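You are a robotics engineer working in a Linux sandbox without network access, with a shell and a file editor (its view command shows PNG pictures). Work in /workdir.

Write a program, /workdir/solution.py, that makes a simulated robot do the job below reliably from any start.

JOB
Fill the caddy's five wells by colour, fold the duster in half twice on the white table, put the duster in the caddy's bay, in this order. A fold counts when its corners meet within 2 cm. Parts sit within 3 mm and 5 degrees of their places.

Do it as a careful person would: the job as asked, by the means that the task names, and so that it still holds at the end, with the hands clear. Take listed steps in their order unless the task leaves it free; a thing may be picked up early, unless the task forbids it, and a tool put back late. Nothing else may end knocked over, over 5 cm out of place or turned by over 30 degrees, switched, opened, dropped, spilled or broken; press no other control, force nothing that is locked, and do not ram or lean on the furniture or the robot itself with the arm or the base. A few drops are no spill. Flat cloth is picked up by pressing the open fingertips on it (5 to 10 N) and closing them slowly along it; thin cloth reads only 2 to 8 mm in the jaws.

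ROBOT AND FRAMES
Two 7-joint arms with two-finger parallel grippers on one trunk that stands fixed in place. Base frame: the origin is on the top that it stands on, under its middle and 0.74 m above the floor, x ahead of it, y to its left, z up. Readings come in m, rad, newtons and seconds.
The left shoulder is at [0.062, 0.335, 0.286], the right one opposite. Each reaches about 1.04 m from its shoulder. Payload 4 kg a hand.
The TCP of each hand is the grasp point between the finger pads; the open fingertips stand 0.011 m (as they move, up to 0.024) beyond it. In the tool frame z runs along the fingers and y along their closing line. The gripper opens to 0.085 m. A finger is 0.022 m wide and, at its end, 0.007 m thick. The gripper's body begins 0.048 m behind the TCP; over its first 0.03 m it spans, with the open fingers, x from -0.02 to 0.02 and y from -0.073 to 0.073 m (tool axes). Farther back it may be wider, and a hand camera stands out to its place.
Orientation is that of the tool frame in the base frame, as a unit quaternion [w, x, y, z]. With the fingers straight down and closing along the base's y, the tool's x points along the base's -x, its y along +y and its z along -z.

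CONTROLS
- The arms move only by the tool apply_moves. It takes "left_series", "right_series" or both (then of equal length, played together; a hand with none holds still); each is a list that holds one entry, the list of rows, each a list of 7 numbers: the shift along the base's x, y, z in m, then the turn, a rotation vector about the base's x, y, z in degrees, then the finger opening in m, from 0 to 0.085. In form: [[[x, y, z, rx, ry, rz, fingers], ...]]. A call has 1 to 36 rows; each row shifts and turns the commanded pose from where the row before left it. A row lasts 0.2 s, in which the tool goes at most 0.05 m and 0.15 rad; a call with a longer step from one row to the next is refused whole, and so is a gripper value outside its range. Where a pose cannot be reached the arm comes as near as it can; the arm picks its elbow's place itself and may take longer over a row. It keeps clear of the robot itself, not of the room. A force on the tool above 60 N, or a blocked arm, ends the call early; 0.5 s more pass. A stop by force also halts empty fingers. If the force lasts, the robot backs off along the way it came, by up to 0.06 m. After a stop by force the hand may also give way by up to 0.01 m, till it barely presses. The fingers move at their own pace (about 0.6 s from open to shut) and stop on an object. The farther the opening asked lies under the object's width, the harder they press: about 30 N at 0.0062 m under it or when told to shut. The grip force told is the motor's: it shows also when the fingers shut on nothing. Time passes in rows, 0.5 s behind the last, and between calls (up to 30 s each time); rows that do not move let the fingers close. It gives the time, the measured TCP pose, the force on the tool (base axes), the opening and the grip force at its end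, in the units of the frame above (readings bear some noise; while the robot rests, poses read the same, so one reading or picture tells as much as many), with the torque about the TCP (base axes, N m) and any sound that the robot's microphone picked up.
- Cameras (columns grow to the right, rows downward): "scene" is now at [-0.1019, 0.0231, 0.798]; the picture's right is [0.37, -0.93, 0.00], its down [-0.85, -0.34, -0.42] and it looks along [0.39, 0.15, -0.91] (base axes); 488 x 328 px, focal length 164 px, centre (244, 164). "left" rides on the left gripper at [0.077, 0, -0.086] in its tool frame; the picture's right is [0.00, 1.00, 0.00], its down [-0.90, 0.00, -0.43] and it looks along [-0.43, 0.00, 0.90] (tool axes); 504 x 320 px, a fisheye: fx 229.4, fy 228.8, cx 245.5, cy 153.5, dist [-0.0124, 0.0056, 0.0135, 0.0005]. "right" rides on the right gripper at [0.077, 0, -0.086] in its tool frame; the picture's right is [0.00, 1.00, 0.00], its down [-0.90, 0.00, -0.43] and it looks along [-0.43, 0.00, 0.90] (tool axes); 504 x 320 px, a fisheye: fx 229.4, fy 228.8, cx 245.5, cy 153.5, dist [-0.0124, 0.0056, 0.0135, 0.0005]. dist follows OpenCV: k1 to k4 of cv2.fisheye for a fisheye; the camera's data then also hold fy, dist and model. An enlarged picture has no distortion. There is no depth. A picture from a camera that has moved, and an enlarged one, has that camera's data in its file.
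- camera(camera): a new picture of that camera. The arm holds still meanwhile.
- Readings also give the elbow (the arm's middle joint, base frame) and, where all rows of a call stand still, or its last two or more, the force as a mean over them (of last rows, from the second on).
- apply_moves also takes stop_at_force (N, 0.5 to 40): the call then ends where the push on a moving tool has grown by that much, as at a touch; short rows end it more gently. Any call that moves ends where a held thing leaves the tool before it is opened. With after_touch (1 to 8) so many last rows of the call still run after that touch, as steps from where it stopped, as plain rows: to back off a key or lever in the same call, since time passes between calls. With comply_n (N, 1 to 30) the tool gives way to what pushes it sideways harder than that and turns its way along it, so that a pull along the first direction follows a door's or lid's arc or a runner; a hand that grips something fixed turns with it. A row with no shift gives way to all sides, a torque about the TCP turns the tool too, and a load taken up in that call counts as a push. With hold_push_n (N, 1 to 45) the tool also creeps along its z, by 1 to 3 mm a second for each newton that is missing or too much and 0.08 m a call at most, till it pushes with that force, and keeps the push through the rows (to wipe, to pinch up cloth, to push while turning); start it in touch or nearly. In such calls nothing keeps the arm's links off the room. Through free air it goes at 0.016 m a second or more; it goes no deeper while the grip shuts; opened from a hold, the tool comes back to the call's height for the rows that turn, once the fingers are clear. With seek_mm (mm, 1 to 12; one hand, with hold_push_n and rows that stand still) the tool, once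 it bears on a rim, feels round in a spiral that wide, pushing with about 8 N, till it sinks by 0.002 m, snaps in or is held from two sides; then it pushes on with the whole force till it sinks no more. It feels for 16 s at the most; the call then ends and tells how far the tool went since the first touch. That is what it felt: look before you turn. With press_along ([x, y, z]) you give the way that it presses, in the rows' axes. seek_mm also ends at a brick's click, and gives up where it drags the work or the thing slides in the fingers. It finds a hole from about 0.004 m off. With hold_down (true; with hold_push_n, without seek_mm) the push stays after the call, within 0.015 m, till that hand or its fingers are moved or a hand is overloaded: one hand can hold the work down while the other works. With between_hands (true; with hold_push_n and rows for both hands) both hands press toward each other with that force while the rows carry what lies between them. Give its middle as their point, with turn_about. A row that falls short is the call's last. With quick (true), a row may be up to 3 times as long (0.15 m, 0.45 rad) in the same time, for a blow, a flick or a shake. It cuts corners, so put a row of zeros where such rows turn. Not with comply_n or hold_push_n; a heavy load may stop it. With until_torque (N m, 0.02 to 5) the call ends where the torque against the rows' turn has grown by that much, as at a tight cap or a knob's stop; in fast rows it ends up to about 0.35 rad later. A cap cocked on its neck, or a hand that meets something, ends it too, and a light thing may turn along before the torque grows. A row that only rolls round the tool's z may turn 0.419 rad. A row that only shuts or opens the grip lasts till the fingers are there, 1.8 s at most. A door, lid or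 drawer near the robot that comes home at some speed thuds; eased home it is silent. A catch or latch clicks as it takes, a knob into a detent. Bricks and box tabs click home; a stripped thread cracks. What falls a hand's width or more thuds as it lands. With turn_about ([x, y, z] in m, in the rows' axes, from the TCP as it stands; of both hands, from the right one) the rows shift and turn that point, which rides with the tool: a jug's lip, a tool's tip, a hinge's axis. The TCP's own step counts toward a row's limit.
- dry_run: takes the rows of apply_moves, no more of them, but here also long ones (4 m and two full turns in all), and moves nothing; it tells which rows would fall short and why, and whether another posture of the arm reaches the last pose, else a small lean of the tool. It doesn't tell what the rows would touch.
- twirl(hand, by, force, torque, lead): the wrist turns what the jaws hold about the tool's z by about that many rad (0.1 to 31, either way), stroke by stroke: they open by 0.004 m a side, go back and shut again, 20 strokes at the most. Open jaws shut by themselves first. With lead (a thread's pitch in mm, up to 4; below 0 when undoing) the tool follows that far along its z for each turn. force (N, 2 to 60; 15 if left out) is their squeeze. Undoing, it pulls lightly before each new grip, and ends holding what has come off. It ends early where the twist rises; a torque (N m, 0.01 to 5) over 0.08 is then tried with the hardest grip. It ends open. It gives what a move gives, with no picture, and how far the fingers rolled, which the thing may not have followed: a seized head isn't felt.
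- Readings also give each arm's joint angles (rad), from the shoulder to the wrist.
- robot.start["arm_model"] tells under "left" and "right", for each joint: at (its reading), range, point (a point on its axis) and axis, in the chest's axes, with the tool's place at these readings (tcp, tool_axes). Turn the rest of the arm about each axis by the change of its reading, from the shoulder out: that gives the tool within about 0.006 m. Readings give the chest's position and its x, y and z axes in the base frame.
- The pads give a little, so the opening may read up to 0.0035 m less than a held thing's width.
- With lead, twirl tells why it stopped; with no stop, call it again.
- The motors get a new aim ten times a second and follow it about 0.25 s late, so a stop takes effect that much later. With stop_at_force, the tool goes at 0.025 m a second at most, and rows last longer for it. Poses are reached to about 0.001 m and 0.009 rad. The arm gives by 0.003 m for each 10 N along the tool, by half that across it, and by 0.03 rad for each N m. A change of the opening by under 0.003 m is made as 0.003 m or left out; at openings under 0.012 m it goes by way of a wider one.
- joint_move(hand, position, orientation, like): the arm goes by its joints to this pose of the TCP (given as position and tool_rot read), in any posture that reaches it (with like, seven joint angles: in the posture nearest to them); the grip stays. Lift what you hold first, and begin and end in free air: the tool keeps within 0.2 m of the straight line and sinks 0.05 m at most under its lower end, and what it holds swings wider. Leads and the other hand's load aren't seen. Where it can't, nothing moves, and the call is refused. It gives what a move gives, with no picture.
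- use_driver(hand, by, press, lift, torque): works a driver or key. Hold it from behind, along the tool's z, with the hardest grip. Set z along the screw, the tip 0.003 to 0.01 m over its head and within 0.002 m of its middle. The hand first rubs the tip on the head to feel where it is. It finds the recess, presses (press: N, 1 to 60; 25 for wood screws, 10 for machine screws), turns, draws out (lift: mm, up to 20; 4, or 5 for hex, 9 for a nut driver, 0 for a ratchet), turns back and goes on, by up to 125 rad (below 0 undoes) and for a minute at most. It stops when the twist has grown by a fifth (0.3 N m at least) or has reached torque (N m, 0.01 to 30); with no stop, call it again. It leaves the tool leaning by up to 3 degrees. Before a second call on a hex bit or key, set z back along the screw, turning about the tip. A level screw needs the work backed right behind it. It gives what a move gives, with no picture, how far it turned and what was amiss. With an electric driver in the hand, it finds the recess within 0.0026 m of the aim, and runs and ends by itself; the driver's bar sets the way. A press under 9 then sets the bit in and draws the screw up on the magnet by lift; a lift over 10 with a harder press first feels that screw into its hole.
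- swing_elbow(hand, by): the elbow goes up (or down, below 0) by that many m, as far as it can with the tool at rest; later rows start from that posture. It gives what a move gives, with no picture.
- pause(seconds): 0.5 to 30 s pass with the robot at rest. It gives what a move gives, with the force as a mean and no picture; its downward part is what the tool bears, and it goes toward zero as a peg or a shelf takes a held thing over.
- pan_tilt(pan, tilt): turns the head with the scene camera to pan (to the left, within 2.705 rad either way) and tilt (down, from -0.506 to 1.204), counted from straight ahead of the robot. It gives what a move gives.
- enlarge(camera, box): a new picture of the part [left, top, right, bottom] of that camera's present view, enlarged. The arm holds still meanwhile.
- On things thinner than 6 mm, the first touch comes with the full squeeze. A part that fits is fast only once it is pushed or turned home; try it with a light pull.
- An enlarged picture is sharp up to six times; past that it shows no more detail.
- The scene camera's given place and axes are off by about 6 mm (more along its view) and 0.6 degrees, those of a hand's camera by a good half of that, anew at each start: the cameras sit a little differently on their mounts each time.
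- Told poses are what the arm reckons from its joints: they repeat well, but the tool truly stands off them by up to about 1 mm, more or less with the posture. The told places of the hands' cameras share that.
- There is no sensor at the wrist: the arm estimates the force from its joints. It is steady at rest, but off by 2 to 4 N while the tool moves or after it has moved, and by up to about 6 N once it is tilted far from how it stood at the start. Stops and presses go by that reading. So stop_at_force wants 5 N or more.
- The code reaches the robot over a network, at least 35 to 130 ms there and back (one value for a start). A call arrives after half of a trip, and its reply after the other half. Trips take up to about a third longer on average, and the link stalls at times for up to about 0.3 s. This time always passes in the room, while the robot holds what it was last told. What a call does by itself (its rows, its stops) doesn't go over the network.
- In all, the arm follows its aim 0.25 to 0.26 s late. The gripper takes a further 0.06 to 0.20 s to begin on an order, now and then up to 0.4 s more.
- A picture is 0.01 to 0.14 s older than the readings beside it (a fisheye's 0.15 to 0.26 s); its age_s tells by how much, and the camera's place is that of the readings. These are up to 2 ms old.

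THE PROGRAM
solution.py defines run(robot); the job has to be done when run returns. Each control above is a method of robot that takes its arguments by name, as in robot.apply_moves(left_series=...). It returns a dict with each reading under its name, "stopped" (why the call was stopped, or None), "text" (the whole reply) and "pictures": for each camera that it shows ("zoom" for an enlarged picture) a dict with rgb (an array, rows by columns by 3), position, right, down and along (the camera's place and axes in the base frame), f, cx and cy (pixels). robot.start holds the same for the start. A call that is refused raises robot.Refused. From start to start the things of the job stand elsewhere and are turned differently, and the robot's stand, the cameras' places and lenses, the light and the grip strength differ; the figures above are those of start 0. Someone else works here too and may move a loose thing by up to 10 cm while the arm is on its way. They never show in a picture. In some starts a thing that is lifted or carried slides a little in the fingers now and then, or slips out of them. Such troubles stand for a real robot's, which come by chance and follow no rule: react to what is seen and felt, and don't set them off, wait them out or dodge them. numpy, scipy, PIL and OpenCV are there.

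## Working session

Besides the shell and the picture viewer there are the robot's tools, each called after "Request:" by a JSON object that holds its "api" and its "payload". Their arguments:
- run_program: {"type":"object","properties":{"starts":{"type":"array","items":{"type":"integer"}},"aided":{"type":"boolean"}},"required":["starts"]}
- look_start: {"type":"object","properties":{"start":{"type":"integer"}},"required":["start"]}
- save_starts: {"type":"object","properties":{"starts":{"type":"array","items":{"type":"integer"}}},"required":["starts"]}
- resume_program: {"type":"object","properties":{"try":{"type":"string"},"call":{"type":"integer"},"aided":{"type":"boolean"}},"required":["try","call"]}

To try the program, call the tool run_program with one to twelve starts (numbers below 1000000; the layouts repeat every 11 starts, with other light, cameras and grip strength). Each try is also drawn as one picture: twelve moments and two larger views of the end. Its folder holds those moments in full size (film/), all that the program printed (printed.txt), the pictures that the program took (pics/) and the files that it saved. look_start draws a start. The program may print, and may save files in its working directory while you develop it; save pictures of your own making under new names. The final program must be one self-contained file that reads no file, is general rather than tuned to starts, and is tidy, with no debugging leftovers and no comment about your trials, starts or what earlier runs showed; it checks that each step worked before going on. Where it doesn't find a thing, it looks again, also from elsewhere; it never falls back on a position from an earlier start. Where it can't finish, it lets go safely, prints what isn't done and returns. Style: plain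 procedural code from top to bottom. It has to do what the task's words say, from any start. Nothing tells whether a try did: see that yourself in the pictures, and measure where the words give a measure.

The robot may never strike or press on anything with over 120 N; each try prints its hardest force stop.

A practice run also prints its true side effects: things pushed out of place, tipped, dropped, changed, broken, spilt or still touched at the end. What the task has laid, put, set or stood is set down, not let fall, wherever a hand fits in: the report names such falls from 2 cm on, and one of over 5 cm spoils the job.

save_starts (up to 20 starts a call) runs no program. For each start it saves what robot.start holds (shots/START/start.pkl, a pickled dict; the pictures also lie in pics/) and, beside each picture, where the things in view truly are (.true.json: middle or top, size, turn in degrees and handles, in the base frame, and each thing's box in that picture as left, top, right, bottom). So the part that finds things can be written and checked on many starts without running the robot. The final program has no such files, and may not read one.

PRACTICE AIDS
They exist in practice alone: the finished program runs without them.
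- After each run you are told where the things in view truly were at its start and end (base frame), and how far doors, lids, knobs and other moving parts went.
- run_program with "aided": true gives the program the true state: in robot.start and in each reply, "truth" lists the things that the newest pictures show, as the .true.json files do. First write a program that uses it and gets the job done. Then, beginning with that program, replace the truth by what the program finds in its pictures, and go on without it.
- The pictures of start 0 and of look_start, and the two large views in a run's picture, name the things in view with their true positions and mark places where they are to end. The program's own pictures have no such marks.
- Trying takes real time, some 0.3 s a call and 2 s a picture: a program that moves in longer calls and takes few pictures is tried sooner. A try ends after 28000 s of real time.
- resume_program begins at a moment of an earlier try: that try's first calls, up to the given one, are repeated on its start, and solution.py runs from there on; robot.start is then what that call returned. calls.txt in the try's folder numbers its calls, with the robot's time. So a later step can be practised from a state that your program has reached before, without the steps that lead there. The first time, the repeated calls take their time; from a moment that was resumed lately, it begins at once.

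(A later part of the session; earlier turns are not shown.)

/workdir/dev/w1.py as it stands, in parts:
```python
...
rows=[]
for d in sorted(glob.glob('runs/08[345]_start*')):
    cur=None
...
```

Request:
{"api": "run_program", "payload": {"starts": [88,89,90,91,92,93,94,95,96,97,98,101], "aided": true}}

```text
start 88: the program ran to its end; ended at 1235 s after 784 calls; force stops 0; side effects: none; picture: runs/088_start88/film.png
truly, at the start (base frame, m): glue stick middle [0.2, -0.156, 0.046], turned 148.0 degrees; oil bottle middle [0.321, -0.166, 0.044], turned 172.0 degrees; nozzle tube middle [0.341, 0.064, 0.031], turned -173.0 degrees; paste bottle middle [0.297, 0.059, 0.035], turned 175.0 degrees; grease pot middle [0.155, -0.233, 0.025], turned 61.0 degrees; duster middle [0.21, 0.152, 0.023], its own corners [[0.247, 0.157, 0.001], [0.182, 0.23, 0.001], [0.243, 0.175, 0.001], [0.152, 0.025, 0.001]], 18% lying open; white table top [0.09, 0.2, 0.0], turned -90.0 degrees; caddy's bay top [0.273, 0.525, 0.004], turned -90.0 degrees; care caddy middle [0.24, 0.525, 0.011], turned 90.0 degrees
truly, at the end (base frame, m): glue stick middle [0.114, 0.435, 0.05], turned -58.0 degrees; oil bottle middle [0.117, 0.478, 0.048], turned 27.0 degrees; nozzle tube middle [0.12, 0.52, 0.035], turned -83.0 degrees; paste bottle middle [0.122, 0.559, 0.039], turned -49.0 degrees; grease pot middle [0.124, 0.605, 0.029], turned 168.0 degrees; duster middle [0.263, 0.52, 0.008], its own corners [[0.333, 0.597, 0.005], [0.334, 0.586, 0.021], [0.338, 0.593, 0.01], [0.337, 0.595, 0.008]], 26% lying open; white table top [0.09, 0.2, 0.0], turned -90.0 degrees; caddy's bay top [0.257, 0.514, 0.004], turned -94.0 degrees; care caddy middle [0.224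, 0.516, 0.011], turned 86.0 degrees

start 89: the program ran to its end; ended at 2029 s after 1002 calls; force stops 0; side effects: none; picture: runs/088_start89/film.png
truly, at the start (base frame, m): glue stick middle [0.164, -0.013, 0.046], turned -62.0 degrees; oil bottle middle [0.273, -0.199, 0.044], turned -73.0 degrees; nozzle tube middle [0.386, 0.027, 0.031], turned 91.0 degrees; paste bottle middle [0.239, -0.145, 0.035], turned 139.0 degrees; grease pot middle [0.345, -0.156, 0.025], turned 98.0 degrees; duster middle [0.313, 0.157, 0.023], its own corners [[0.365, 0.163, 0.001], [0.3, 0.26, 0.001], [0.365, 0.178, 0.041], [0.243, 0.056, 0.001]], 20% lying open; white table top [0.14, 0.2, 0.0], turned -90.0 degrees; caddy's bay top [0.323, 0.525, 0.004], turned -90.0 degrees; care caddy middle [0.29, 0.525, 0.011], turned 90.0 degrees
truly, at the end (base frame, m): glue stick middle [0.187, 0.43, 0.05], turned 57.0 degrees; oil bottle middle [0.187, 0.473, 0.048], turned 140.0 degrees; paste bottle middle [0.186, 0.555, 0.039], turned -56.0 degrees; grease pot middle [0.185, 0.601, 0.029], turned -122.0 degrees; duster middle [0.208, -0.007, 0.01], its own corners [[0.244, -0.118, 0.001], [0.307, -0.116, 0.022], [0.217, 0.154, 0.001], [0.183, 0.111, 0.001]], 40% lying open; white table top [0.14, 0.2, 0.0], turned -90.0 degrees; caddy's bay top [0.323, 0.521, 0.004], turned -89.0 degrees; care caddy middle [0.291, 0.521, 0.011], turned 91.0 degrees
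Not done: the duster is not folded in the bay. Why: practice time is up

start 90: the program ran to its end; ended at 1974 s after 1010 calls; force stops 0; side effects: none; picture: runs/088_start90/film.png
truly, at the start (base frame, m): glue stick middle [0.101, 0.189, 0.046], turned -61.0 degrees; oil bottle middle [0.393, -0.032, 0.044], turned 77.0 degrees; nozzle tube middle [0.083, 0.021, 0.031], turned 101.0 degrees; paste bottle middle [0.193, 0.009, 0.035], turned 27.0 degrees; grease pot middle [0.304, 0.18, 0.025], turned 8.0 degrees; duster middle [0.121, -0.193, 0.019], its own corners [[0.087, -0.216, 0.001], [0.179, -0.256, 0.001], [0.076, -0.241, 0.001], [0.1, -0.056, 0.001]], 21% lying open; white table top [0.26, -0.25, 0.0], turned 90.0 degrees; caddy's bay top [0.078, -0.575, 0.004], turned 90.0 degrees; leaflet middle [0.429, -0.343, 0.133], turned -80.0 degrees; care caddy middle [0.11, -0.575, 0.011], turned -90.0 degrees
truly, at the end (base frame, m): glue stick middle [0.215, -0.488, 0.05], turned -85.0 degrees; oil bottle middle [0.215, -0.532, 0.048], turned -39.0 degrees; nozzle tube middle [0.215, -0.574, 0.035], turned 0.0 degrees; paste bottle middle [0.215, -0.614, 0.039], turned 4.0 degrees; grease pot middle [0.215, -0.659, 0.029], turned 4.0 degrees; duster middle [0.375, 0.124, 0.002], its own corners [[0.226, 0.279, 0.011], [0.246, -0.024, 0.001], [0.531, -0.032, 0.001], [0.527, 0.276, 0.013]], 98% lying open; white table top [0.26, -0.25, 0.0], turned 90.0 degrees; caddy's bay top [0.077, -0.575, 0.004], turned 90.0 degrees; leaflet middle [0.429, -0.343, 0.133], turned -80.0 degrees
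Not done: the duster is not folded in the bay. Why: practice time is up

start 91: the program ran to its end; ended at 1804 s after 938 calls; force stops 0; side effects: none; picture: runs/088_start91/film.png
truly, at the start (base frame, m): glue stick middle [0.175, -0.187, 0.046], turned -120.0 degrees; oil bottle middle [0.348, -0.262, 0.044], turned -55.0 degrees; nozzle tube middle [0.2, -0.097, 0.031], turned 152.0 degrees; paste bottle middle [0.142, -0.119, 0.035], turned 180.0 degrees; grease pot middle [0.17, -0.031, 0.025], turned -135.0 degrees; duster middle [0.239, 0.192, 0.022], its own corners [[0.286, 0.185, 0.001], [0.235, 0.277, 0.001], [0.283, 0.231, 0.066], [0.191, 0.05, 0.001]], 20% lying open; white table top [0.09, 0.2, 0.0], turned -90.0 degrees; caddy's bay top [0.272, 0.525, 0.004], turned -90.0 degrees; care caddy middle [0.24, 0.525, 0.011], turned 90.0 degrees
truly, at the end (base frame, m): glue stick middle [0.133, 0.437, 0.05], turned 47.0 degrees; oil bottle middle [0.133, 0.481, 0.048], turned 9.0 degrees; nozzle tube middle [0.133, 0.523, 0.035], turned 179.0 degrees; paste bottle middle [0.133, 0.563, 0.039], turned -71.0 degrees; grease pot middle [0.133, 0.609, 0.029], turned -77.0 degrees; duster middle [0.271, 0.523, 0.008], its own corners [[0.349, 0.591, 0.006], [0.346, 0.594, 0.007], [0.346, 0.59, 0.022], [0.348, 0.589, 0.005]], 26% lying open; white table top [0.09, 0.2, 0.0], turned -90.0 degrees; caddy's bay top [0.271, 0.525, 0.004], turned -90.0 degrees; care caddy middle [0.239, 0.525, 0.011], turned 90.0 degrees

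start 92: the program ran to its end; ended at 523 s after 439 calls; force stops 0; side effects: none; picture: runs/088_start92/film.png
truly, at the start (base frame, m): glue stick middle [0.225, -0.04, 0.046], turned -166.0 degrees; oil bottle middle [0.364, 0.069, 0.044], turned -101.0 degrees; nozzle tube middle [0.066, -0.2, 0.031], turned 100.0 degrees; paste bottle middle [0.392, -0.232, 0.035], turned -137.0 degrees; grease pot middle [0.186, 0.043, 0.025], turned 23.0 degrees; duster middle [0.295, 0.25, 0.021], its own corners [[0.33, 0.265, 0.001], [0.254, 0.355, 0.001], [0.351, 0.279, 0.001], [0.233, 0.133, 0.001]], 24% lying open; white table top [0.14, 0.25, 0.0], turned -90.0 degrees; caddy's bay top [0.323, 0.575, 0.004], turned -90.0 degrees; care caddy middle [0.29, 0.575, 0.011], turned 90.0 degrees
truly, at the end (base frame, m): glue stick middle [0.127, 0.269, 0.013], turned -70.0 degrees; oil bottle middle [0.364, 0.069, 0.044], turned -101.0 degrees; nozzle tube middle [0.066, -0.2, 0.031], turned 100.0 degrees; paste bottle middle [0.392, -0.232, 0.035], turned -137.0 degrees; grease pot middle [0.186, 0.043, 0.025], turned 23.0 degrees; duster middle [0.295, 0.25, 0.021], its own corners [[0.33, 0.265, 0.001], [0.254, 0.355, 0.001], [0.351, 0.279, 0.001], [0.233, 0.133, 0.001]], 24% lying open; white table top [0.14, 0.25, 0.0], turned -90.0 degrees; caddy's bay top [0.323, 0.575, 0.004], turned -90.0 degrees; care caddy middle [0.29, 0.575, 0.011], turned 90.0 degrees
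Not done: the purple well is not filled, the yellow well is not filled, the green well is not filled, the red well is not filled, the blue well is not filled, the duster is not folded in the bay. Why: the glue stick did not get into its well

start 93: the program ran to its end; ended at 1978 s after 989 calls; force stops 0; side effects: none; picture: runs/088_start93/film.png
truly, at the start (base frame, m): glue stick middle [0.399, -0.113, 0.046], turned 24.0 degrees; oil bottle middle [0.136, -0.067, 0.044], turned 113.0 degrees; nozzle tube middle [0.057, -0.186, 0.031], turned -156.0 degrees; paste bottle middle [0.291, -0.051, 0.035], turned 125.0 degrees; grease pot middle [0.36, -0.196, 0.025], turned 2.0 degrees; duster middle [0.194, 0.183, 0.02], its own corners [[0.241, 0.183, 0.001], [0.206, 0.267, 0.001], [0.252, 0.182, 0.009], [0.159, 0.054, 0.001]], 22% lying open; white table top [0.09, 0.2, 0.0], turned -90.0 degrees; caddy's bay top [0.273, 0.525, 0.004], turned -90.0 degrees; care caddy middle [0.24, 0.525, 0.011], turned 90.0 degrees
truly, at the end (base frame, m): duster middle [0.323, -0.362, 0.002], its own corners [[0.394, -0.208, 0.003], [0.394, -0.206, 0.001], [0.394, -0.511, -0.012], [0.394, -0.514, 0.003]], 51% lying open; white table top [0.09, 0.2, 0.0], turned -90.0 degrees; caddy's bay top [0.274, 0.522, 0.004], turned -90.0 degrees; care caddy middle [0.242, 0.522, 0.011], turned 90.0 degrees
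Not done: the duster is not folded in the bay. Why: practice time is up

start 94: the program ran to its end; ended at 1954 s after 1016 calls; force stops 0; side effects: none; picture: runs/088_start94/film.png
truly, at the start (base frame, m): glue stick middle [0.192, -0.19, 0.046], turned -105.0 degrees; oil bottle middle [0.142, -0.022, 0.044], turned 65.0 degrees; nozzle tube middle [0.192, -0.247, 0.031], turned 102.0 degrees; paste bottle middle [0.303, -0.017, 0.035], turned 100.0 degrees; grease pot middle [0.247, -0.221, 0.025], turned -171.0 degrees; duster middle [0.189, 0.199, 0.027], its own corners [[0.253, 0.183, 0.004], [0.197, 0.267, 0.001], [0.245, 0.222, 0.059], [0.17, 0.071, 0.001]], 21% lying open; white table top [0.09, 0.2, 0.0], turned -90.0 degrees; caddy's bay top [0.273, 0.525, 0.004], turned -90.0 degrees; care caddy middle [0.24, 0.525, 0.011], turned 90.0 degrees
truly, at the end (base frame, m): glue stick middle [0.134, 0.437, 0.05], turned -57.0 degrees; duster middle [0.239, 0.018, 0.003], its own corners [[0.377, 0.191, 0.01], [0.081, 0.148, 0.006], [0.101, -0.142, 0.001], [0.369, -0.092, 0.017]], 96% lying open; white table top [0.09, 0.2, 0.0], turned -90.0 degrees; caddy's bay top [0.272, 0.525, 0.004], turned -90.0 degrees; care caddy middle [0.239, 0.525, 0.011], turned 90.0 degrees
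Not done: the duster is not folded in the bay. Why: practice time is up

start 95: the program ran to its end; ended at 797 s after 479 calls; force stops 0; side effects: none; picture: runs/088_start95/film.png
truly, at the start (base frame, m): glue stick middle [0.264, -0.217, 0.046], turned 178.0 degrees; oil bottle middle [0.276, -0.042, 0.044], turned 107.0 degrees; nozzle tube middle [0.12, -0.145, 0.031], turned 101.0 degrees; paste bottle middle [0.344, -0.031, 0.035], turned 20.0 degrees; grease pot middle [0.243, -0.106, 0.025], turned -117.0 degrees; duster middle [0.244, 0.222, 0.019], its own corners [[0.285, 0.235, 0.001], [0.192, 0.279, 0.001], [0.274, 0.278, 0.025], [0.281, 0.085, 0.001]], 21% lying open; white table top [0.09, 0.2, 0.0], turned -90.0 degrees; caddy's bay top [0.273, 0.525, 0.004], turned -90.0 degrees; care caddy middle [0.24, 0.525, 0.011], turned 90.0 degrees
truly, at the end (base frame, m): glue stick middle [0.137, 0.438, 0.05], turned -82.0 degrees; oil bottle middle [0.138, 0.481, 0.048], turned 167.0 degrees; nozzle tube middle [0.138, 0.524, 0.035], turned -101.0 degrees; paste bottle middle [0.138, 0.563, 0.039], turned 163.0 degrees; grease pot middle [0.137, 0.61, 0.029], turned 45.0 degrees; duster middle [0.279, 0.527, 0.008], its own corners [[0.352, 0.597, 0.013], [0.356, 0.595, 0.005], [0.356, 0.595, 0.007], [0.349, 0.601, 0.007]], 26% lying open; white table top [0.09, 0.2, 0.0], turned -90.0 degrees; caddy's bay top [0.274, 0.526, 0.004], turned -90.0 degrees; care caddy middle [0.242, 0.526, 0.011], turned 90.0 degrees

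start 96: the program ran to its end; ended at 800 s after 464 calls; force stops 0; side effects: none; picture: runs/088_start96/film.png
truly, at the start (base frame, m): glue stick middle [0.052, 0.071, 0.046], turned -71.0 degrees; oil bottle middle [0.038, -0.105, 0.044], turned -138.0 degrees; nozzle tube middle [0.018, 0.173, 0.031], turned 85.0 degrees; paste bottle middle [0.144, 0.093, 0.035], turned 139.0 degrees; grease pot middle [0.166, 0.221, 0.025], turned -125.0 degrees; duster middle [0.181, -0.198, 0.018], its own corners [[0.146, -0.193, 0.001], [0.191, -0.289, 0.001], [0.112, -0.189, 0.016], [0.256, -0.068, 0.001]], 21% lying open; white table top [0.26, -0.25, 0.0], turned 90.0 degrees; caddy's bay top [0.078, -0.575, 0.004], turned 90.0 degrees; leaflet middle [0.414, -0.446, 0.133], turned -83.0 degrees; care caddy middle [0.11, -0.575, 0.011], turned -90.0 degrees
truly, at the end (base frame, m): glue stick middle [0.214, -0.487, 0.05], turned 138.0 degrees; oil bottle middle [0.216, -0.529, 0.048], turned 125.0 degrees; nozzle tube middle [0.216, -0.572, 0.035], turned 35.0 degrees; paste bottle middle [0.215, -0.612, 0.039], turned 121.0 degrees; grease pot middle [0.216, -0.657, 0.029], turned -144.0 degrees; duster middle [0.083, -0.574, 0.008], its own corners [[0.156, -0.651, 0.016], [0.15, -0.654, 0.005], [0.154, -0.645, 0.016], [0.127, -0.619, 0.007]], 26% lying open; white table top [0.26, -0.25, 0.0], turned 90.0 degrees; caddy's bay top [0.078, -0.575, 0.004], turned 90.0 degrees; leaflet middle [0.414, -0.446, 0.133], turned -83.0 degrees; care caddy middle [0.11, -0.575, 0.011], turned -90.0 degrees

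start 97: the program ran to its end; ended at 2002 s after 964 calls; force stops 0; side effects: none; picture: runs/088_start97/film.png
truly, at the start (base frame, m): glue stick middle [0.407, 0.006, 0.046], turned 58.0 degrees; oil bottle middle [0.279, 0.029, 0.044], turned 135.0 degrees; nozzle tube middle [0.089, 0.097, 0.031], turned -44.0 degrees; paste bottle middle [0.116, -0.143, 0.035], turned -83.0 degrees; grease pot middle [0.224, -0.139, 0.025], turned -49.0 degrees; duster middle [0.305, 0.26, 0.019], its own corners [[0.35, 0.271, 0.001], [0.277, 0.361, 0.001], [0.365, 0.286, 0.018], [0.252, 0.136, 0.001]], 22% lying open; white table top [0.14, 0.3, 0.0], turned -90.0 degrees; caddy's bay top [0.322, 0.625, 0.004], turned -90.0 degrees; care caddy middle [0.29, 0.625, 0.011], turned 90.0 degrees
truly, at the end (base frame, m): grease pot middle [0.186, 0.715, 0.029], turned 112.0 degrees; duster middle [0.322, 0.018, 0.005], its own corners [[0.23, -0.006, 0.001], [0.177, -0.082, 0.001], [0.457, -0.133, 0.001], [0.455, 0.153, 0.02]], 74% lying open; white table top [0.14, 0.3, 0.0], turned -90.0 degrees; caddy's bay top [0.322, 0.629, 0.004], turned -91.0 degrees; care caddy middle [0.29, 0.629, 0.011], turned 89.0 degrees
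Not done: the duster is not folded in the bay. Why: practice time is up

start 98: the program ran to its end; ended at 1972 s after 925 calls; force stops 0; side effects: none; picture: runs/088_start98/film.png
truly, at the start (base frame, m): glue stick middle [0.096, 0.21, 0.046], turned -122.0 degrees; oil bottle middle [0.022, 0.089, 0.044], turned -69.0 degrees; nozzle tube middle [0.336, 0.059, 0.031], turned -142.0 degrees; paste bottle middle [0.186, 0.105, 0.035], turned 133.0 degrees; grease pot middle [0.304, -0.061, 0.025], turned -121.0 degrees; duster middle [0.165, -0.214, 0.019], its own corners [[0.135, -0.237, 0.001], [0.222, -0.288, 0.001], [0.116, -0.268, 0.001], [0.118, -0.106, 0.001]], 21% lying open; white table top [0.26, -0.25, 0.0], turned 90.0 degrees; caddy's bay top [0.078, -0.575, 0.004], turned 90.0 degrees; leaflet middle [0.41, -0.47, 0.133], turned -82.0 degrees; care caddy middle [0.11, -0.575, 0.011], turned -90.0 degrees
truly, at the end (base frame, m): glue stick middle [0.214, -0.489, 0.05], turned -148.0 degrees; oil bottle middle [0.214, -0.531, 0.048], turned 135.0 degrees; nozzle tube middle [0.214, -0.573, 0.035], turned -151.0 degrees; paste bottle middle [0.214, -0.613, 0.039], turned 119.0 degrees; grease pot middle [0.214, -0.658, 0.029], turned -124.0 degrees; duster middle [0.395, -0.059, 0.011], its own corners [[0.336, -0.166, 0.008], [0.417, -0.002, 0.007], [0.454, 0.113, 0.025], [0.362, -0.044, 0.009]], 34% lying open; white table top [0.26, -0.25, 0.0], turned 90.0 degrees; caddy's bay top [0.077, -0.575, 0.004], turned 90.0 degrees; leaflet middle [0.41, -0.47, 0.133], turned -82.0 degrees
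Not done: the duster is not folded in the bay. Why: practice time is up

start 101: the program ran to its end; ended at 981 s after 547 calls; force stops 0; side effects: none; picture: runs/088_start101/film.png
truly, at the start (base frame, m): glue stick middle [0.101, 0.189, 0.046], turned -61.0 degrees; oil bottle middle [0.393, -0.032, 0.044], turned 77.0 degrees; nozzle tube middle [0.083, 0.021, 0.031], turned 101.0 degrees; paste bottle middle [0.193, 0.009, 0.035], turned 27.0 degrees; grease pot middle [0.304, 0.18, 0.025], turned 8.0 degrees; duster middle [0.121, -0.193, 0.019], its own corners [[0.087, -0.216, 0.001], [0.179, -0.256, 0.001], [0.076, -0.241, 0.001], [0.1, -0.056, 0.001]], 21% lying open; white table top [0.26, -0.25, 0.0], turned 90.0 degrees; caddy's bay top [0.078, -0.575, 0.004], turned 90.0 degrees; leaflet middle [0.429, -0.343, 0.133], turned -80.0 degrees
truly, at the end (base frame, m): glue stick middle [0.215, -0.488, 0.05], turned -86.0 degrees; oil bottle middle [0.216, -0.531, 0.048], turned -38.0 degrees; nozzle tube middle [0.216, -0.573, 0.035], turned 0.0 degrees; paste bottle middle [0.215, -0.613, 0.039], turned 4.0 degrees; grease pot middle [0.216, -0.658, 0.029], turned 4.0 degrees; duster middle [0.094, -0.6, 0.011], its own corners [[0.162, -0.679, 0.008], [0.159, -0.679, 0.01], [0.17, -0.674, 0.011], [0.161, -0.674, 0.016]], 26% lying open; white table top [0.26, -0.25, 0.0], turned 90.0 degrees; caddy's bay top [0.078, -0.575, 0.004], turned 90.0 degrees; care caddy middle [0.11, -0.575, 0.011], turned -90.0 degrees; leaflet middle [0.429, -0.343, 0.133], turned -80.0 degrees
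```

```bash
cd /workdir; cp -r src dev/src_088; for d in runs/088_start*; do echo "$d looks $(grep -c '\] round' $d/log.txt) f1 $(grep -c 'fold 1$' $d/log.txt) f2 $(grep -c 'fold 2$' $d/log.txt) f3 $(grep -c 'fold 3' $d/log.txt) $(tail -1 $d/log.txt | cut -d' ' -f2-5) $(grep -h 'Not done' $d/printed.txt | sed 's/.*Why//') $(grep TRUE $d/log.txt | tail -1 | sed 's/.*dist//')"; done; sed -i "s/runs\/08\[345\]_start\*/runs\/'+__import__('os').environ.get('R','08[345]')+'_start*/" dev/w1.py; sed -i "s/glob.glob('runs\/'+__import__('os').environ.get('R','08\[345\]')+'_start\*')/glob.glob('runs\/'+__import__('os').environ.get('R','08[345]')+'_start*')/" dev/w1.py; R=088 python3 dev/w1.py | cut -c1-330
```

```text
runs/088_start101 looks 17 f1 1 f2 1 f3 1 981s] END wall 1713.2348   [4, 8, 9, 10, 10, 12]
runs/088_start88 looks 17 f1 1 f2 1 f3 1 1234s] END wall 1792.4299   [3, 5, 8, 14, 16, 19]
runs/088_start89 looks 35 f1 2 f2 1 f3 0 2029s] END wall 3284.0861 : practice time is up  [55, 66, 237, 260, 273, 285]
runs/088_start90 looks 39 f1 2 f2 1 f3 1 1974s] END wall 3003.3912 : practice time is up  [285, 301, 304, 308, 411, 436]
runs/088_start91 looks 37 f1 3 f2 2 f3 1 1804s] END wall 2735.1646   [2, 4, 6, 16, 16, 17]
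runs/088_start92 looks 0 f1 0 f2 0 f3 0 523s] END wall 512.6844 : the glue stick did not get into its well 
runs/088_start93 looks 37 f1 3 f2 2 f3 0 1978s] END wall 3260.5869 : practice time is up  [3, 15, 303, 305, 306, 308]
runs/088_start94 looks 39 f1 2 f2 1 f3 0 1954s] END wall 3342.7593 : practice time is up  [273, 283, 291, 299, 375, 433]
runs/088_start95 looks 14 f1 1 f2 1 f3 1 797s] END wall 1183.3756   [2, 7, 8, 9, 9, 9]
runs/088_start96 looks 13 f1 1 f2 1 f3 1 800s] END wall 1259.4312   [6, 13, 15, 39, 42, 44]
runs/088_start97 looks 36 f1 3 f2 0 f3 0 2002s] END wall 3085.7222 : practice time is up  [93, 260, 276, 285, 287, 365]
runs/088_start98 looks 33 f1 1 f2 0 f3 0 1972s] END wall 3054.6467 : practice time is up  [69, 122, 125, 183, 183, 303]
heap 126 6559
near stret 42 999
near FOLD1 20 864
f1 34 1471
f2 21 413
near iron 22 811
near uncur 14 478
near relay 38 2207
fold 1 and on
088_start101 s11 z[1,3,1,3] [305,311,312,314,434,444] lack7 | f1 [6,7] neat[316,161,319,156] gap4 gap12 | f1 [7,8] FOLD2 | f2 17 neat[161,163,154,156] gap17 | f2 17 FOLD3 neat[153,143,160,160] gap21 iron neat[148,148,158,157] gap13 
088_start88 s15 z[8,9,4,7] [306,308,312,314,435,442] lack7 | f1 [7,10] neat[313,151,311,158] gap5 gap12 | f1 [10,16] FOLD2 | f2 19 neat[163,157,162,157] gap14 | f2 27 FOLD3 neat[153,152,154,151] gap17 
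088_start89 s16 z[10,9,7,6] [310,310,310,311,436,441] lack2 -> respread
088_start89 s36 z[3,13,3,3] [309,309,310,312,436,441] lack7 | f1 [4,16] neat[312,152,311,146] gap13 gap3 | f1 [4,21] FOLD2 -> respread
088_start90 s6 z[1,1,1,1] [308,313,315,315,440,445] lack7 | f1 [3,7] neat[314,161,318,158] gap3 gap11 | f1 [6,7] FOLD2 | f2 14 neat[160,162,154,156] gap12 | f2 14 FOLD3 neat[149,157,156,156] gapinf ce -> respread
088_start90 s50 z[1,9,1,5] [310,311,311,312,437,443] lack4 | f1 [5,15] neat[315,154,321,154] gap17 gap5 cC+cC -> respread
088_start91 s13 z[6,1,1,7] [310,313,314,316,441,446] lack2 | f1 [8,12] neat[316,159,316,158] gap8 gap16 cC+cC -> respread
088_start91 s30 z[4,1,1,7] [307,308,308,311,435,438] lack5 | f1 [4,6] neat[316,158,315,160] gap7 gap6 | f1 [5,7] FOLD2 -> respread
088_start91 s51 z[1,8,8,2] [304,306,309,310,430,439] lack5 | f1 [3,13] neat[315,160,312,158] gap12 gap6 | f1 [3,17] FOLD2 | f2 21 neat[166,158,158,156] gap17 | f2 27 FOLD3 neat[156,159,160,158] gap14 
088_start93 s13 z[2,6,3,5] [305,306,308,308,430,438] lack6 | f1 [8,12] neat[315,159,321,152] gap6 gap12 | f1 [10,12] FOLD2 -> respread
088_start93 s39 z[9,10,2,6] [307,308,308,311,434,438] lack3 | f1 [4,9] neat[318,160,313,159] gap7 gap12 | f1 [9,13] FOLD2 -> respread
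088_start93 s58 z[1,10,6,5] [304,306,306,308,430,436] lack5 | f1 [3,11] neat[316,158,314,156] gap11 gap8 
088_start94 s8 z[8,8,1,12] [308,309,310,311,434,442] lack8 | f1 [7,15] neat[305,152,305,149] gap12 gap5 | f1 [8,22] FOLD2 -> respread
088_start94 s42 z[5,8,1,11] [305,306,308,309,423,445] lack12 | f1 [12,28] neat[309,151,317,153] gap36 gap4 cC+cC -> respread
088_start95 s12 z[1,6,1,2] [306,312,313,315,440,440] lack7 | f1 [3,3] neat[315,157,310,156] gap6 gap3 | f1 [3,4] FOLD2 | f2 10 neat[160,159,158,162] gap9 | f2 18 FOLD3 neat[157,153,154,151] gap14 
088_start96 s11 z[8,3,4,3] [307,310,311,313,437,440] lack7 | f1 [10,12] neat[311,159,317,155] gap10 gap7 | f1 [12,16] FOLD2 | f2 40 neat[158,158,159,154] gap20 | f2 41 FOLD3 neat[158,156,154,158] gap16 
088_start97 s18 z[1,1,1,9] [306,306,309,311,431,440] lack5 | f1 [11,24] neat[312,154,324,150] gap5 gap30 cC+cC -> respread
088_start97 s33 z[1,1,1,11] [306,311,312,314,435,442] lack5 | f1 [12,21] neat[314,159,323,151] gap24 gap4 cC+cC -> respread
088_start97 s45 z[1,1,2,6] [305,309,312,313,435,442] lack5 | f1 [10,38] neat[304,167,324,148] gap37 gap4 cC+cC -> respread
088_start98 s24 z[3,1,5,1] [303,303,306,309,428,436] lack7 | f1 [7,12] neat[323,161,320,153] gap6 gap17 cC+cC -> respread
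```

```bash
cd /workdir; for s in 89 91 93 94; do echo "== $s"; grep -n -B9 -A9 "fold 2$" runs/088_start$s/log.txt | grep -v "tips\|plan\|unmoved" | cut -c1-230; done
```

```text
== 89
424-[850 1716s] slide right [ 0.3761  0.0066  0.02   25.1648 20.      0.      0.07  ] [ 0.375  -0.3652  0.02   25.8615 20.      0.      0.07  ] [ 0.3681 -0.3686]
426-[863 1742s] TRUE 44 seen [[444, -512, -11], [442, -515, 10], [440, -208, 4], [437, -208, 1]] 0.49 dist [4, 21, 304, 304, 307, 307]
427-[863 1742s] round 1 0.5042 []
428-[863 1742s] refit [ 0.365  -0.3653 -1.6777] [0.0028 0.0053 0.0067] [[0.295, -0.21], [0.287, -0.522], [0.439, -0.52], [0.44, -0.21]]
430-[869 1751s] TRUE 45 under [[440, -519, -5], [440, -515, 11], [440, -208, 4], [437, -208, 1]] 0.49 dist [4, 16, 307, 307, 311, 311]
431-[871 1755s] taken 0.0031
432-[872 1755s] TRUE 46 taken [[430, -526, 2], [440, -517, 16], [441, -211, 4], [438, -211, 1]] 0.49 dist [4, 19, 306, 306, 315, 315]
433:[872 1755s] fold 2
434-[872 1755s] second right [ 0.375  -0.5081] [-0.0136 -0.9999] 55 0 55
435-[874 1759s] TRUE 47 seen [[426, -387, 153], [442, -371, 145], [441, -211, 4], [438, -211, 1]] 0.29 dist [4, 24, 213, 215, 231, 233]
436-[874 1759s] refit [ 0.3648 -0.3681 -0.5812] [0.0009 0.0027 0.005 ] [[0.296, -0.212], [0.285, -0.524], [0.437, -0.524], [0.441, -0.213]]
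437-[875 1763s] NOTE ['right hand out of reach, approached as far as the arm can: row 13 (row 13: joint 1 at its end (1 is at the shoulder); short by 0.005 m and 0.017 rad)']
439-[877 1768s] NOTE ['right hand out of reach, approached as far as the arm can: row 12 (row 12: joint 1, 6 at its end (1 is at the shoulder); short by 0.014 m and 0.017 rad)']
440-[878 1769s] laid False [0.0028] [array([  0.059,  -0.383,  -0.122,   0.156,  17.181, -34.451,   0.   ])]
441-[879 1770s] NOTE ['right hand out of reach, approached as far as the arm can: row 1 (row 1: joint 1, 6 at its end (1 is at the shoulder); short by 0.021 m and 0.035 rad)']
442-[880 1771s] laid False [0.0028] [array([  0.058,  -0.379,  -0.121,   0.145,  17.181, -33.979,   0.   ])]
== 91
304-[580 1059s] slide right [ 0.3255  0.0036  0.02   29.7544 20.      0.      0.07  ] [ 0.324  -0.3606  0.02   29.7661 20.      0.      0.07  ] [ 0.3173 -0.3644]
306-[593 1084s] TRUE 38 seen [[391, -513, -9], [395, -513, -3], [392, -206, 6], [393, -205, 1]] 0.5 dist [5, 7, 307, 307, 308, 308]
307-[593 1084s] round 1 0.5173 []
308-[593 1084s] refit [ 0.3162 -0.362  -0.5057] [0.0005 0.0014 0.0038] [[0.236, -0.205], [0.238, -0.521], [0.395, -0.519], [0.396, -0.204]]
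310-[599 1093s] TRUE 39 under [[390, -517, -3], [394, -514, -2], [392, -206, 6], [393, -205, 1]] 0.51 dist [5, 5, 308, 309, 311, 312]
311-[601 1097s] taken 0.0024
312-[602 1097s] TRUE 40 taken [[390, -523, -2], [392, -520, -1], [393, -210, 6], [394, -210, 1]] 0.51 dist [4, 5, 310, 310, 313, 313]
313:[602 1097s] fold 2
314-[602 1097s] second right [ 0.3291 -0.506 ] [ 0.001 -1.   ] 55 0 55
315-[604 1101s] TRUE 41 seen [[386, -380, 155], [389, -380, 149], [393, -210, 6], [394, -209, 1]] 0.3 dist [5, 7, 222, 226, 226, 230]
316-[604 1101s] refit [ 0.3144 -0.3655 -1.5512] [0.0006 0.0012 0.0038] [[0.239, -0.206], [0.231, -0.522], [0.389, -0.524], [0.398, -0.209]]
317-[605 1105s] NOTE ['right hand out of reach, approached as far as the arm can: row 13 (row 13: joint 1 at its end (1 is at the shoulder); short by 0.007 m and 0.035 rad)']
319-[607 1110s] NOTE ['right hand out of reach, approached as far as the arm can: row 13 (row 13: joint 1 at its end (1 is at the shoulder); short by 0.008 m and 0.0 rad)']
320-[608 1111s] laid False [0.0024] [array([  0.053,  -0.357,  -0.113,   0.196,   7.493, -32.334,   0.   ])]
321-[609 1112s] NOTE ['right hand out of reach, approached as far as the arm can: row 1 (row 1: joint 1 at its end (1 is at the shoulder); short by 0.021 m and 0.035 rad)']
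322-[610 1113s] laid False [0.0024] [array([  0.053,  -0.355,  -0.111,   0.16 ,   7.606, -31.972,   0.   ])]
--
445-[853 1649s] slide right [ 0.3267  0.0031  0.02   29.4399 20.      0.      0.07  ] [ 0.3239 -0.3618  0.02   29.7014 20.      0.      0.07  ] [ 0.3173 -0.3656]
447-[866 1675s] TRUE 59 seen [[392, -208, 2], [391, -518, 7], [391, -519, -10], [389, -209, 1]] 0.5 dist [3, 17, 309, 310, 310, 311]
448-[866 1675s] round 1 0.5158 []
449-[866 1675s] refit [ 0.3173 -0.3653  0.122 ] [0.0004 0.001  0.0034] [[0.237, -0.21], [0.239, -0.525], [0.399, -0.519], [0.395, -0.208]]
451-[872 1684s] TRUE 60 under [[392, -208, 2], [391, -517, 9], [391, -521, -7], [389, -209, 1]] 0.5 dist [3, 16, 308, 309, 312, 313]
452-[874 1688s] taken 0.0031
453-[875 1688s] TRUE 61 taken [[393, -211, 2], [391, -521, 9], [391, -526, -2], [390, -211, 1]] 0.51 dist [3, 12, 310, 310, 315, 315]
454:[875 1688s] fold 2
455-[875 1688s] second right [ 0.3313 -0.5061] [ 0.0094 -1.    ] 55 0 55
456-[877 1693s] TRUE 62 seen [[393, -213, 2], [386, -385, 149], [376, -398, 154], [390, -213, 1]] 0.29 dist [3, 17, 226, 227, 240, 240]
457-[877 1693s] refit [ 0.3161 -0.3692 -1.1133] [0.0004 0.001  0.0043] [[0.239, -0.212], [0.234, -0.527], [0.394, -0.525], [0.397, -0.213]]
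458-[882 1704s] elbow right [ 0.2285 -0.0495  0.5507] [0.1441, 0.0032, 0.5291]
459-[887 1709s] TRUE 63 seen [[394, -212, 2], [390, -209, 2], [388, -213, 22], [391, -212, 1]] 0.27 dist [3, 3, 5, 20, 21, 21]
460-[887 1709s] round 2 0.2702 []
461-[887 1709s] neat 2 [0.1655 0.1583 0.158  0.1565] 0.2702
462-[891 1715s] TRUE 64 side [[394, -212, 2], [390, -209, 2], [388, -213, 22], [391, -212, 1]] 0.27 dist [3, 3, 5, 20, 21, 21]
== 93
244-[468 869s] slide right [ 0.3255  0.005   0.02   30.0544 20.      0.      0.07  ] [ 0.3267 -0.3598  0.02   29.6574 20.      0.      0.07  ] [ 0.32   -0.3636]
246-[481 895s] TRUE 21 seen [[395, -517, 3], [401, -210, 7], [397, -201, 1], [394, -512, -6]] 0.51 dist [10, 12, 302, 307, 311, 316]
247-[481 895s] round 1 0.5215 []
248-[481 895s] refit [ 0.3225 -0.3608 -0.9939] [0.0009 0.002  0.0055] [[0.25, -0.201], [0.24, -0.516], [0.399, -0.524], [0.402, -0.203]]
250-[487 904s] TRUE 22 under [[395, -517, 6], [401, -210, 7], [397, -201, 1], [394, -513, -3]] 0.51 dist [10, 12, 303, 307, 312, 316]
251-[489 908s] taken 0.0023
252-[490 908s] TRUE 23 taken [[394, -525, 5], [403, -218, 7], [399, -209, 1], [392, -523, -3]] 0.5 dist [8, 12, 305, 307, 314, 316]
253:[490 908s] fold 2
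254-[490 908s] second right [ 0.3323 -0.5072] [-0.0178 -0.9998] 55 0 55
255-[492 913s] TRUE 24 seen [[392, -382, 155], [403, -218, 7], [399, -209, 1], [354, -404, 131]] 0.28 dist [12, 50, 221, 229, 232, 239]
256-[492 913s] refit [ 0.3233 -0.3685 -0.0742] [0.0007 0.0019 0.0058] [[0.251, -0.208], [0.24, -0.524], [0.4, -0.531], [0.403, -0.211]]
257-[493 917s] NOTE ['right hand out of reach, approached as far as the arm can: row 14 (row 14: joint 1, 6 at its end (1 is at the shoulder); short by 0.011 m and 0.052 rad)']
259-[495 922s] NOTE ['right hand out of reach, approached as far as the arm can: row 13 (row 13: joint 1, 6 at its end (1 is at the shoulder); short by 0.026 m and 0.035 rad)']
260-[496 923s] laid False [0.0023] [array([  0.059,  -0.373,  -0.118,  -0.187,   8.055, -33.714,   0.   ])]
261-[497 924s] NOTE ['right hand out of reach, approached as far as the arm can: row 1 (row 1: joint 1, 6 at its end (1 is at the shoulder); short by 0.021 m and 0.035 rad)']
262-[498 925s] laid False [0.0023] [array([  0.058,  -0.37 ,  -0.116,  -0.197,   8.076, -32.88 ,   0.   ])]
--
402-[745 1454s] elbow left [0.2507 0.275  0.6572] [0.2361, 0.2119, 0.6501]
404-[759 1480s] TRUE 47 seen [[397, -205, 1], [390, -508, -14], [392, -515, -3], [396, -210, 8]] 0.51 dist [9, 13, 299, 303, 305, 310]
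405-[759 1480s] round 1 0.5172 []
406-[759 1480s] refit [ 0.3195 -0.364  -0.8018] [0.0004 0.001  0.0043] [[0.242, -0.205], [0.237, -0.522], [0.398, -0.521], [0.401, -0.208]]
408-[765 1489s] TRUE 48 under [[397, -205, 1], [386, -511, -12], [390, -516, 0], [396, -210, 8]] 0.51 dist [9, 14, 302, 306, 306, 311]
409-[767 1493s] taken 0.0028
410-[768 1493s] TRUE 49 taken [[398, -208, 1], [384, -517, -12], [392, -521, 8], [397, -213, 8]] 0.51 dist [9, 22, 305, 308, 310, 313]
411:[768 1493s] fold 2
412-[768 1493s] second right [ 0.3304 -0.5071] [-0.0127 -0.9999] 55 0 55
413-[770 1498s] TRUE 50 seen [[398, -209, 1], [383, -381, 150], [393, -368, 153], [397, -214, 8]] 0.3 dist [9, 17, 212, 220, 220, 228]
414-[770 1498s] refit [ 0.3204 -0.3669  0.2266] [0.0004 0.0014 0.0042] [[0.242, -0.208], [0.239, -0.526], [0.399, -0.524], [0.401, -0.21]]
415-[771 1502s] NOTE ['right hand out of reach, approached as far as the arm can: row 13 (row 13: joint 1 at its end (1 is at the shoulder); short by 0.006 m and 0.035 rad)']
417-[773 1507s] NOTE ['right hand out of reach, approached as far as the arm can: row 13 (row 13: joint 1 at its end (1 is at the shoulder); short by 0.007 m and 0.0 rad)']
418-[774 1508s] laid False [0.0023] [array([  0.055,  -0.355,  -0.111,   0.056,   8.011, -32.126,   0.   ])]
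419-[775 1509s] NOTE ['right hand out of reach, approached as far as the arm can: row 1 (row 1: joint 1 at its end (1 is at the shoulder); short by 0.021 m and 0.035 rad)']
420-[776 1510s] laid False [0.0023] [array([  0.055,  -0.353,  -0.11 ,  -0.034,   7.872, -31.652,   0.   ])]
== 94
198-[365 599s] slide right [ 0.3235 -0.3586  0.02   -7.501  20.      0.      0.07  ] [ 0.3206 -0.3682  0.02   -6.9832 20.      0.      0.07  ] [ 0.3129 -0.3672]
200-[376 613s] TRUE 17 seen [[395, -215, 8], [392, -215, 1], [389, -523, -14], [385, -526, 7]] 0.5 dist [8, 22, 308, 309, 311, 311]
201-[376 613s] round 1 0.488 []
202-[376 613s] refit [ 0.3139 -0.3651 -0.4029] [0.0014 0.0027 0.0041] [[0.24, -0.212], [0.237, -0.517], [0.389, -0.519], [0.39, -0.213]]
204-[382 621s] TRUE 18 under [[395, -215, 8], [392, -215, 1], [384, -529, 0], [387, -522, 9]] 0.5 dist [8, 12, 307, 307, 314, 314]
205-[384 625s] taken 0.0032
206-[385 625s] TRUE 19 taken [[395, -216, 8], [392, -215, 1], [385, -530, 6], [388, -525, 13]] 0.5 dist [8, 9, 309, 310, 314, 315]
207:[385 625s] fold 2
208-[385 625s] second right [ 0.3252 -0.5041] [-0.0054 -1.    ] 55 0 55
209-[387 629s] TRUE 20 seen [[395, -218, 8], [393, -217, 1], [376, -398, 159], [384, -361, 145]] 0.29 dist [7, 40, 198, 204, 236, 241]
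210-[387 629s] refit [ 0.3118 -0.3679 -0.9255] [0.0007 0.0021 0.003 ] [[0.241, -0.213], [0.232, -0.518], [0.385, -0.523], [0.39, -0.217]]
211-[388 633s] NOTE ['right hand out of reach, approached as far as the arm can: row 13 (row 13: joint 1 at its end (1 is at the shoulder); short by 0.01 m and 0.052 rad)']
213-[390 638s] NOTE ['right hand out of reach, approached as far as the arm can: row 13 (row 13: joint 1 at its end (1 is at the shoulder); short by 0.013 m and 0.017 rad)']
214-[391 639s] laid False [0.0023] [array([  0.06 ,  -0.364,  -0.114,  -0.166,   8.181, -32.422,   0.   ])]
215-[392 640s] NOTE ['right hand out of reach, approached as far as the arm can: row 1 (row 1: joint 1 at its end (1 is at the shoulder); short by 0.02 m and 0.017 rad)']
216-[393 641s] laid False [0.0023] [array([  0.06 ,  -0.36 ,  -0.112,  -0.055,   7.751, -31.803,   0.   ])]
```

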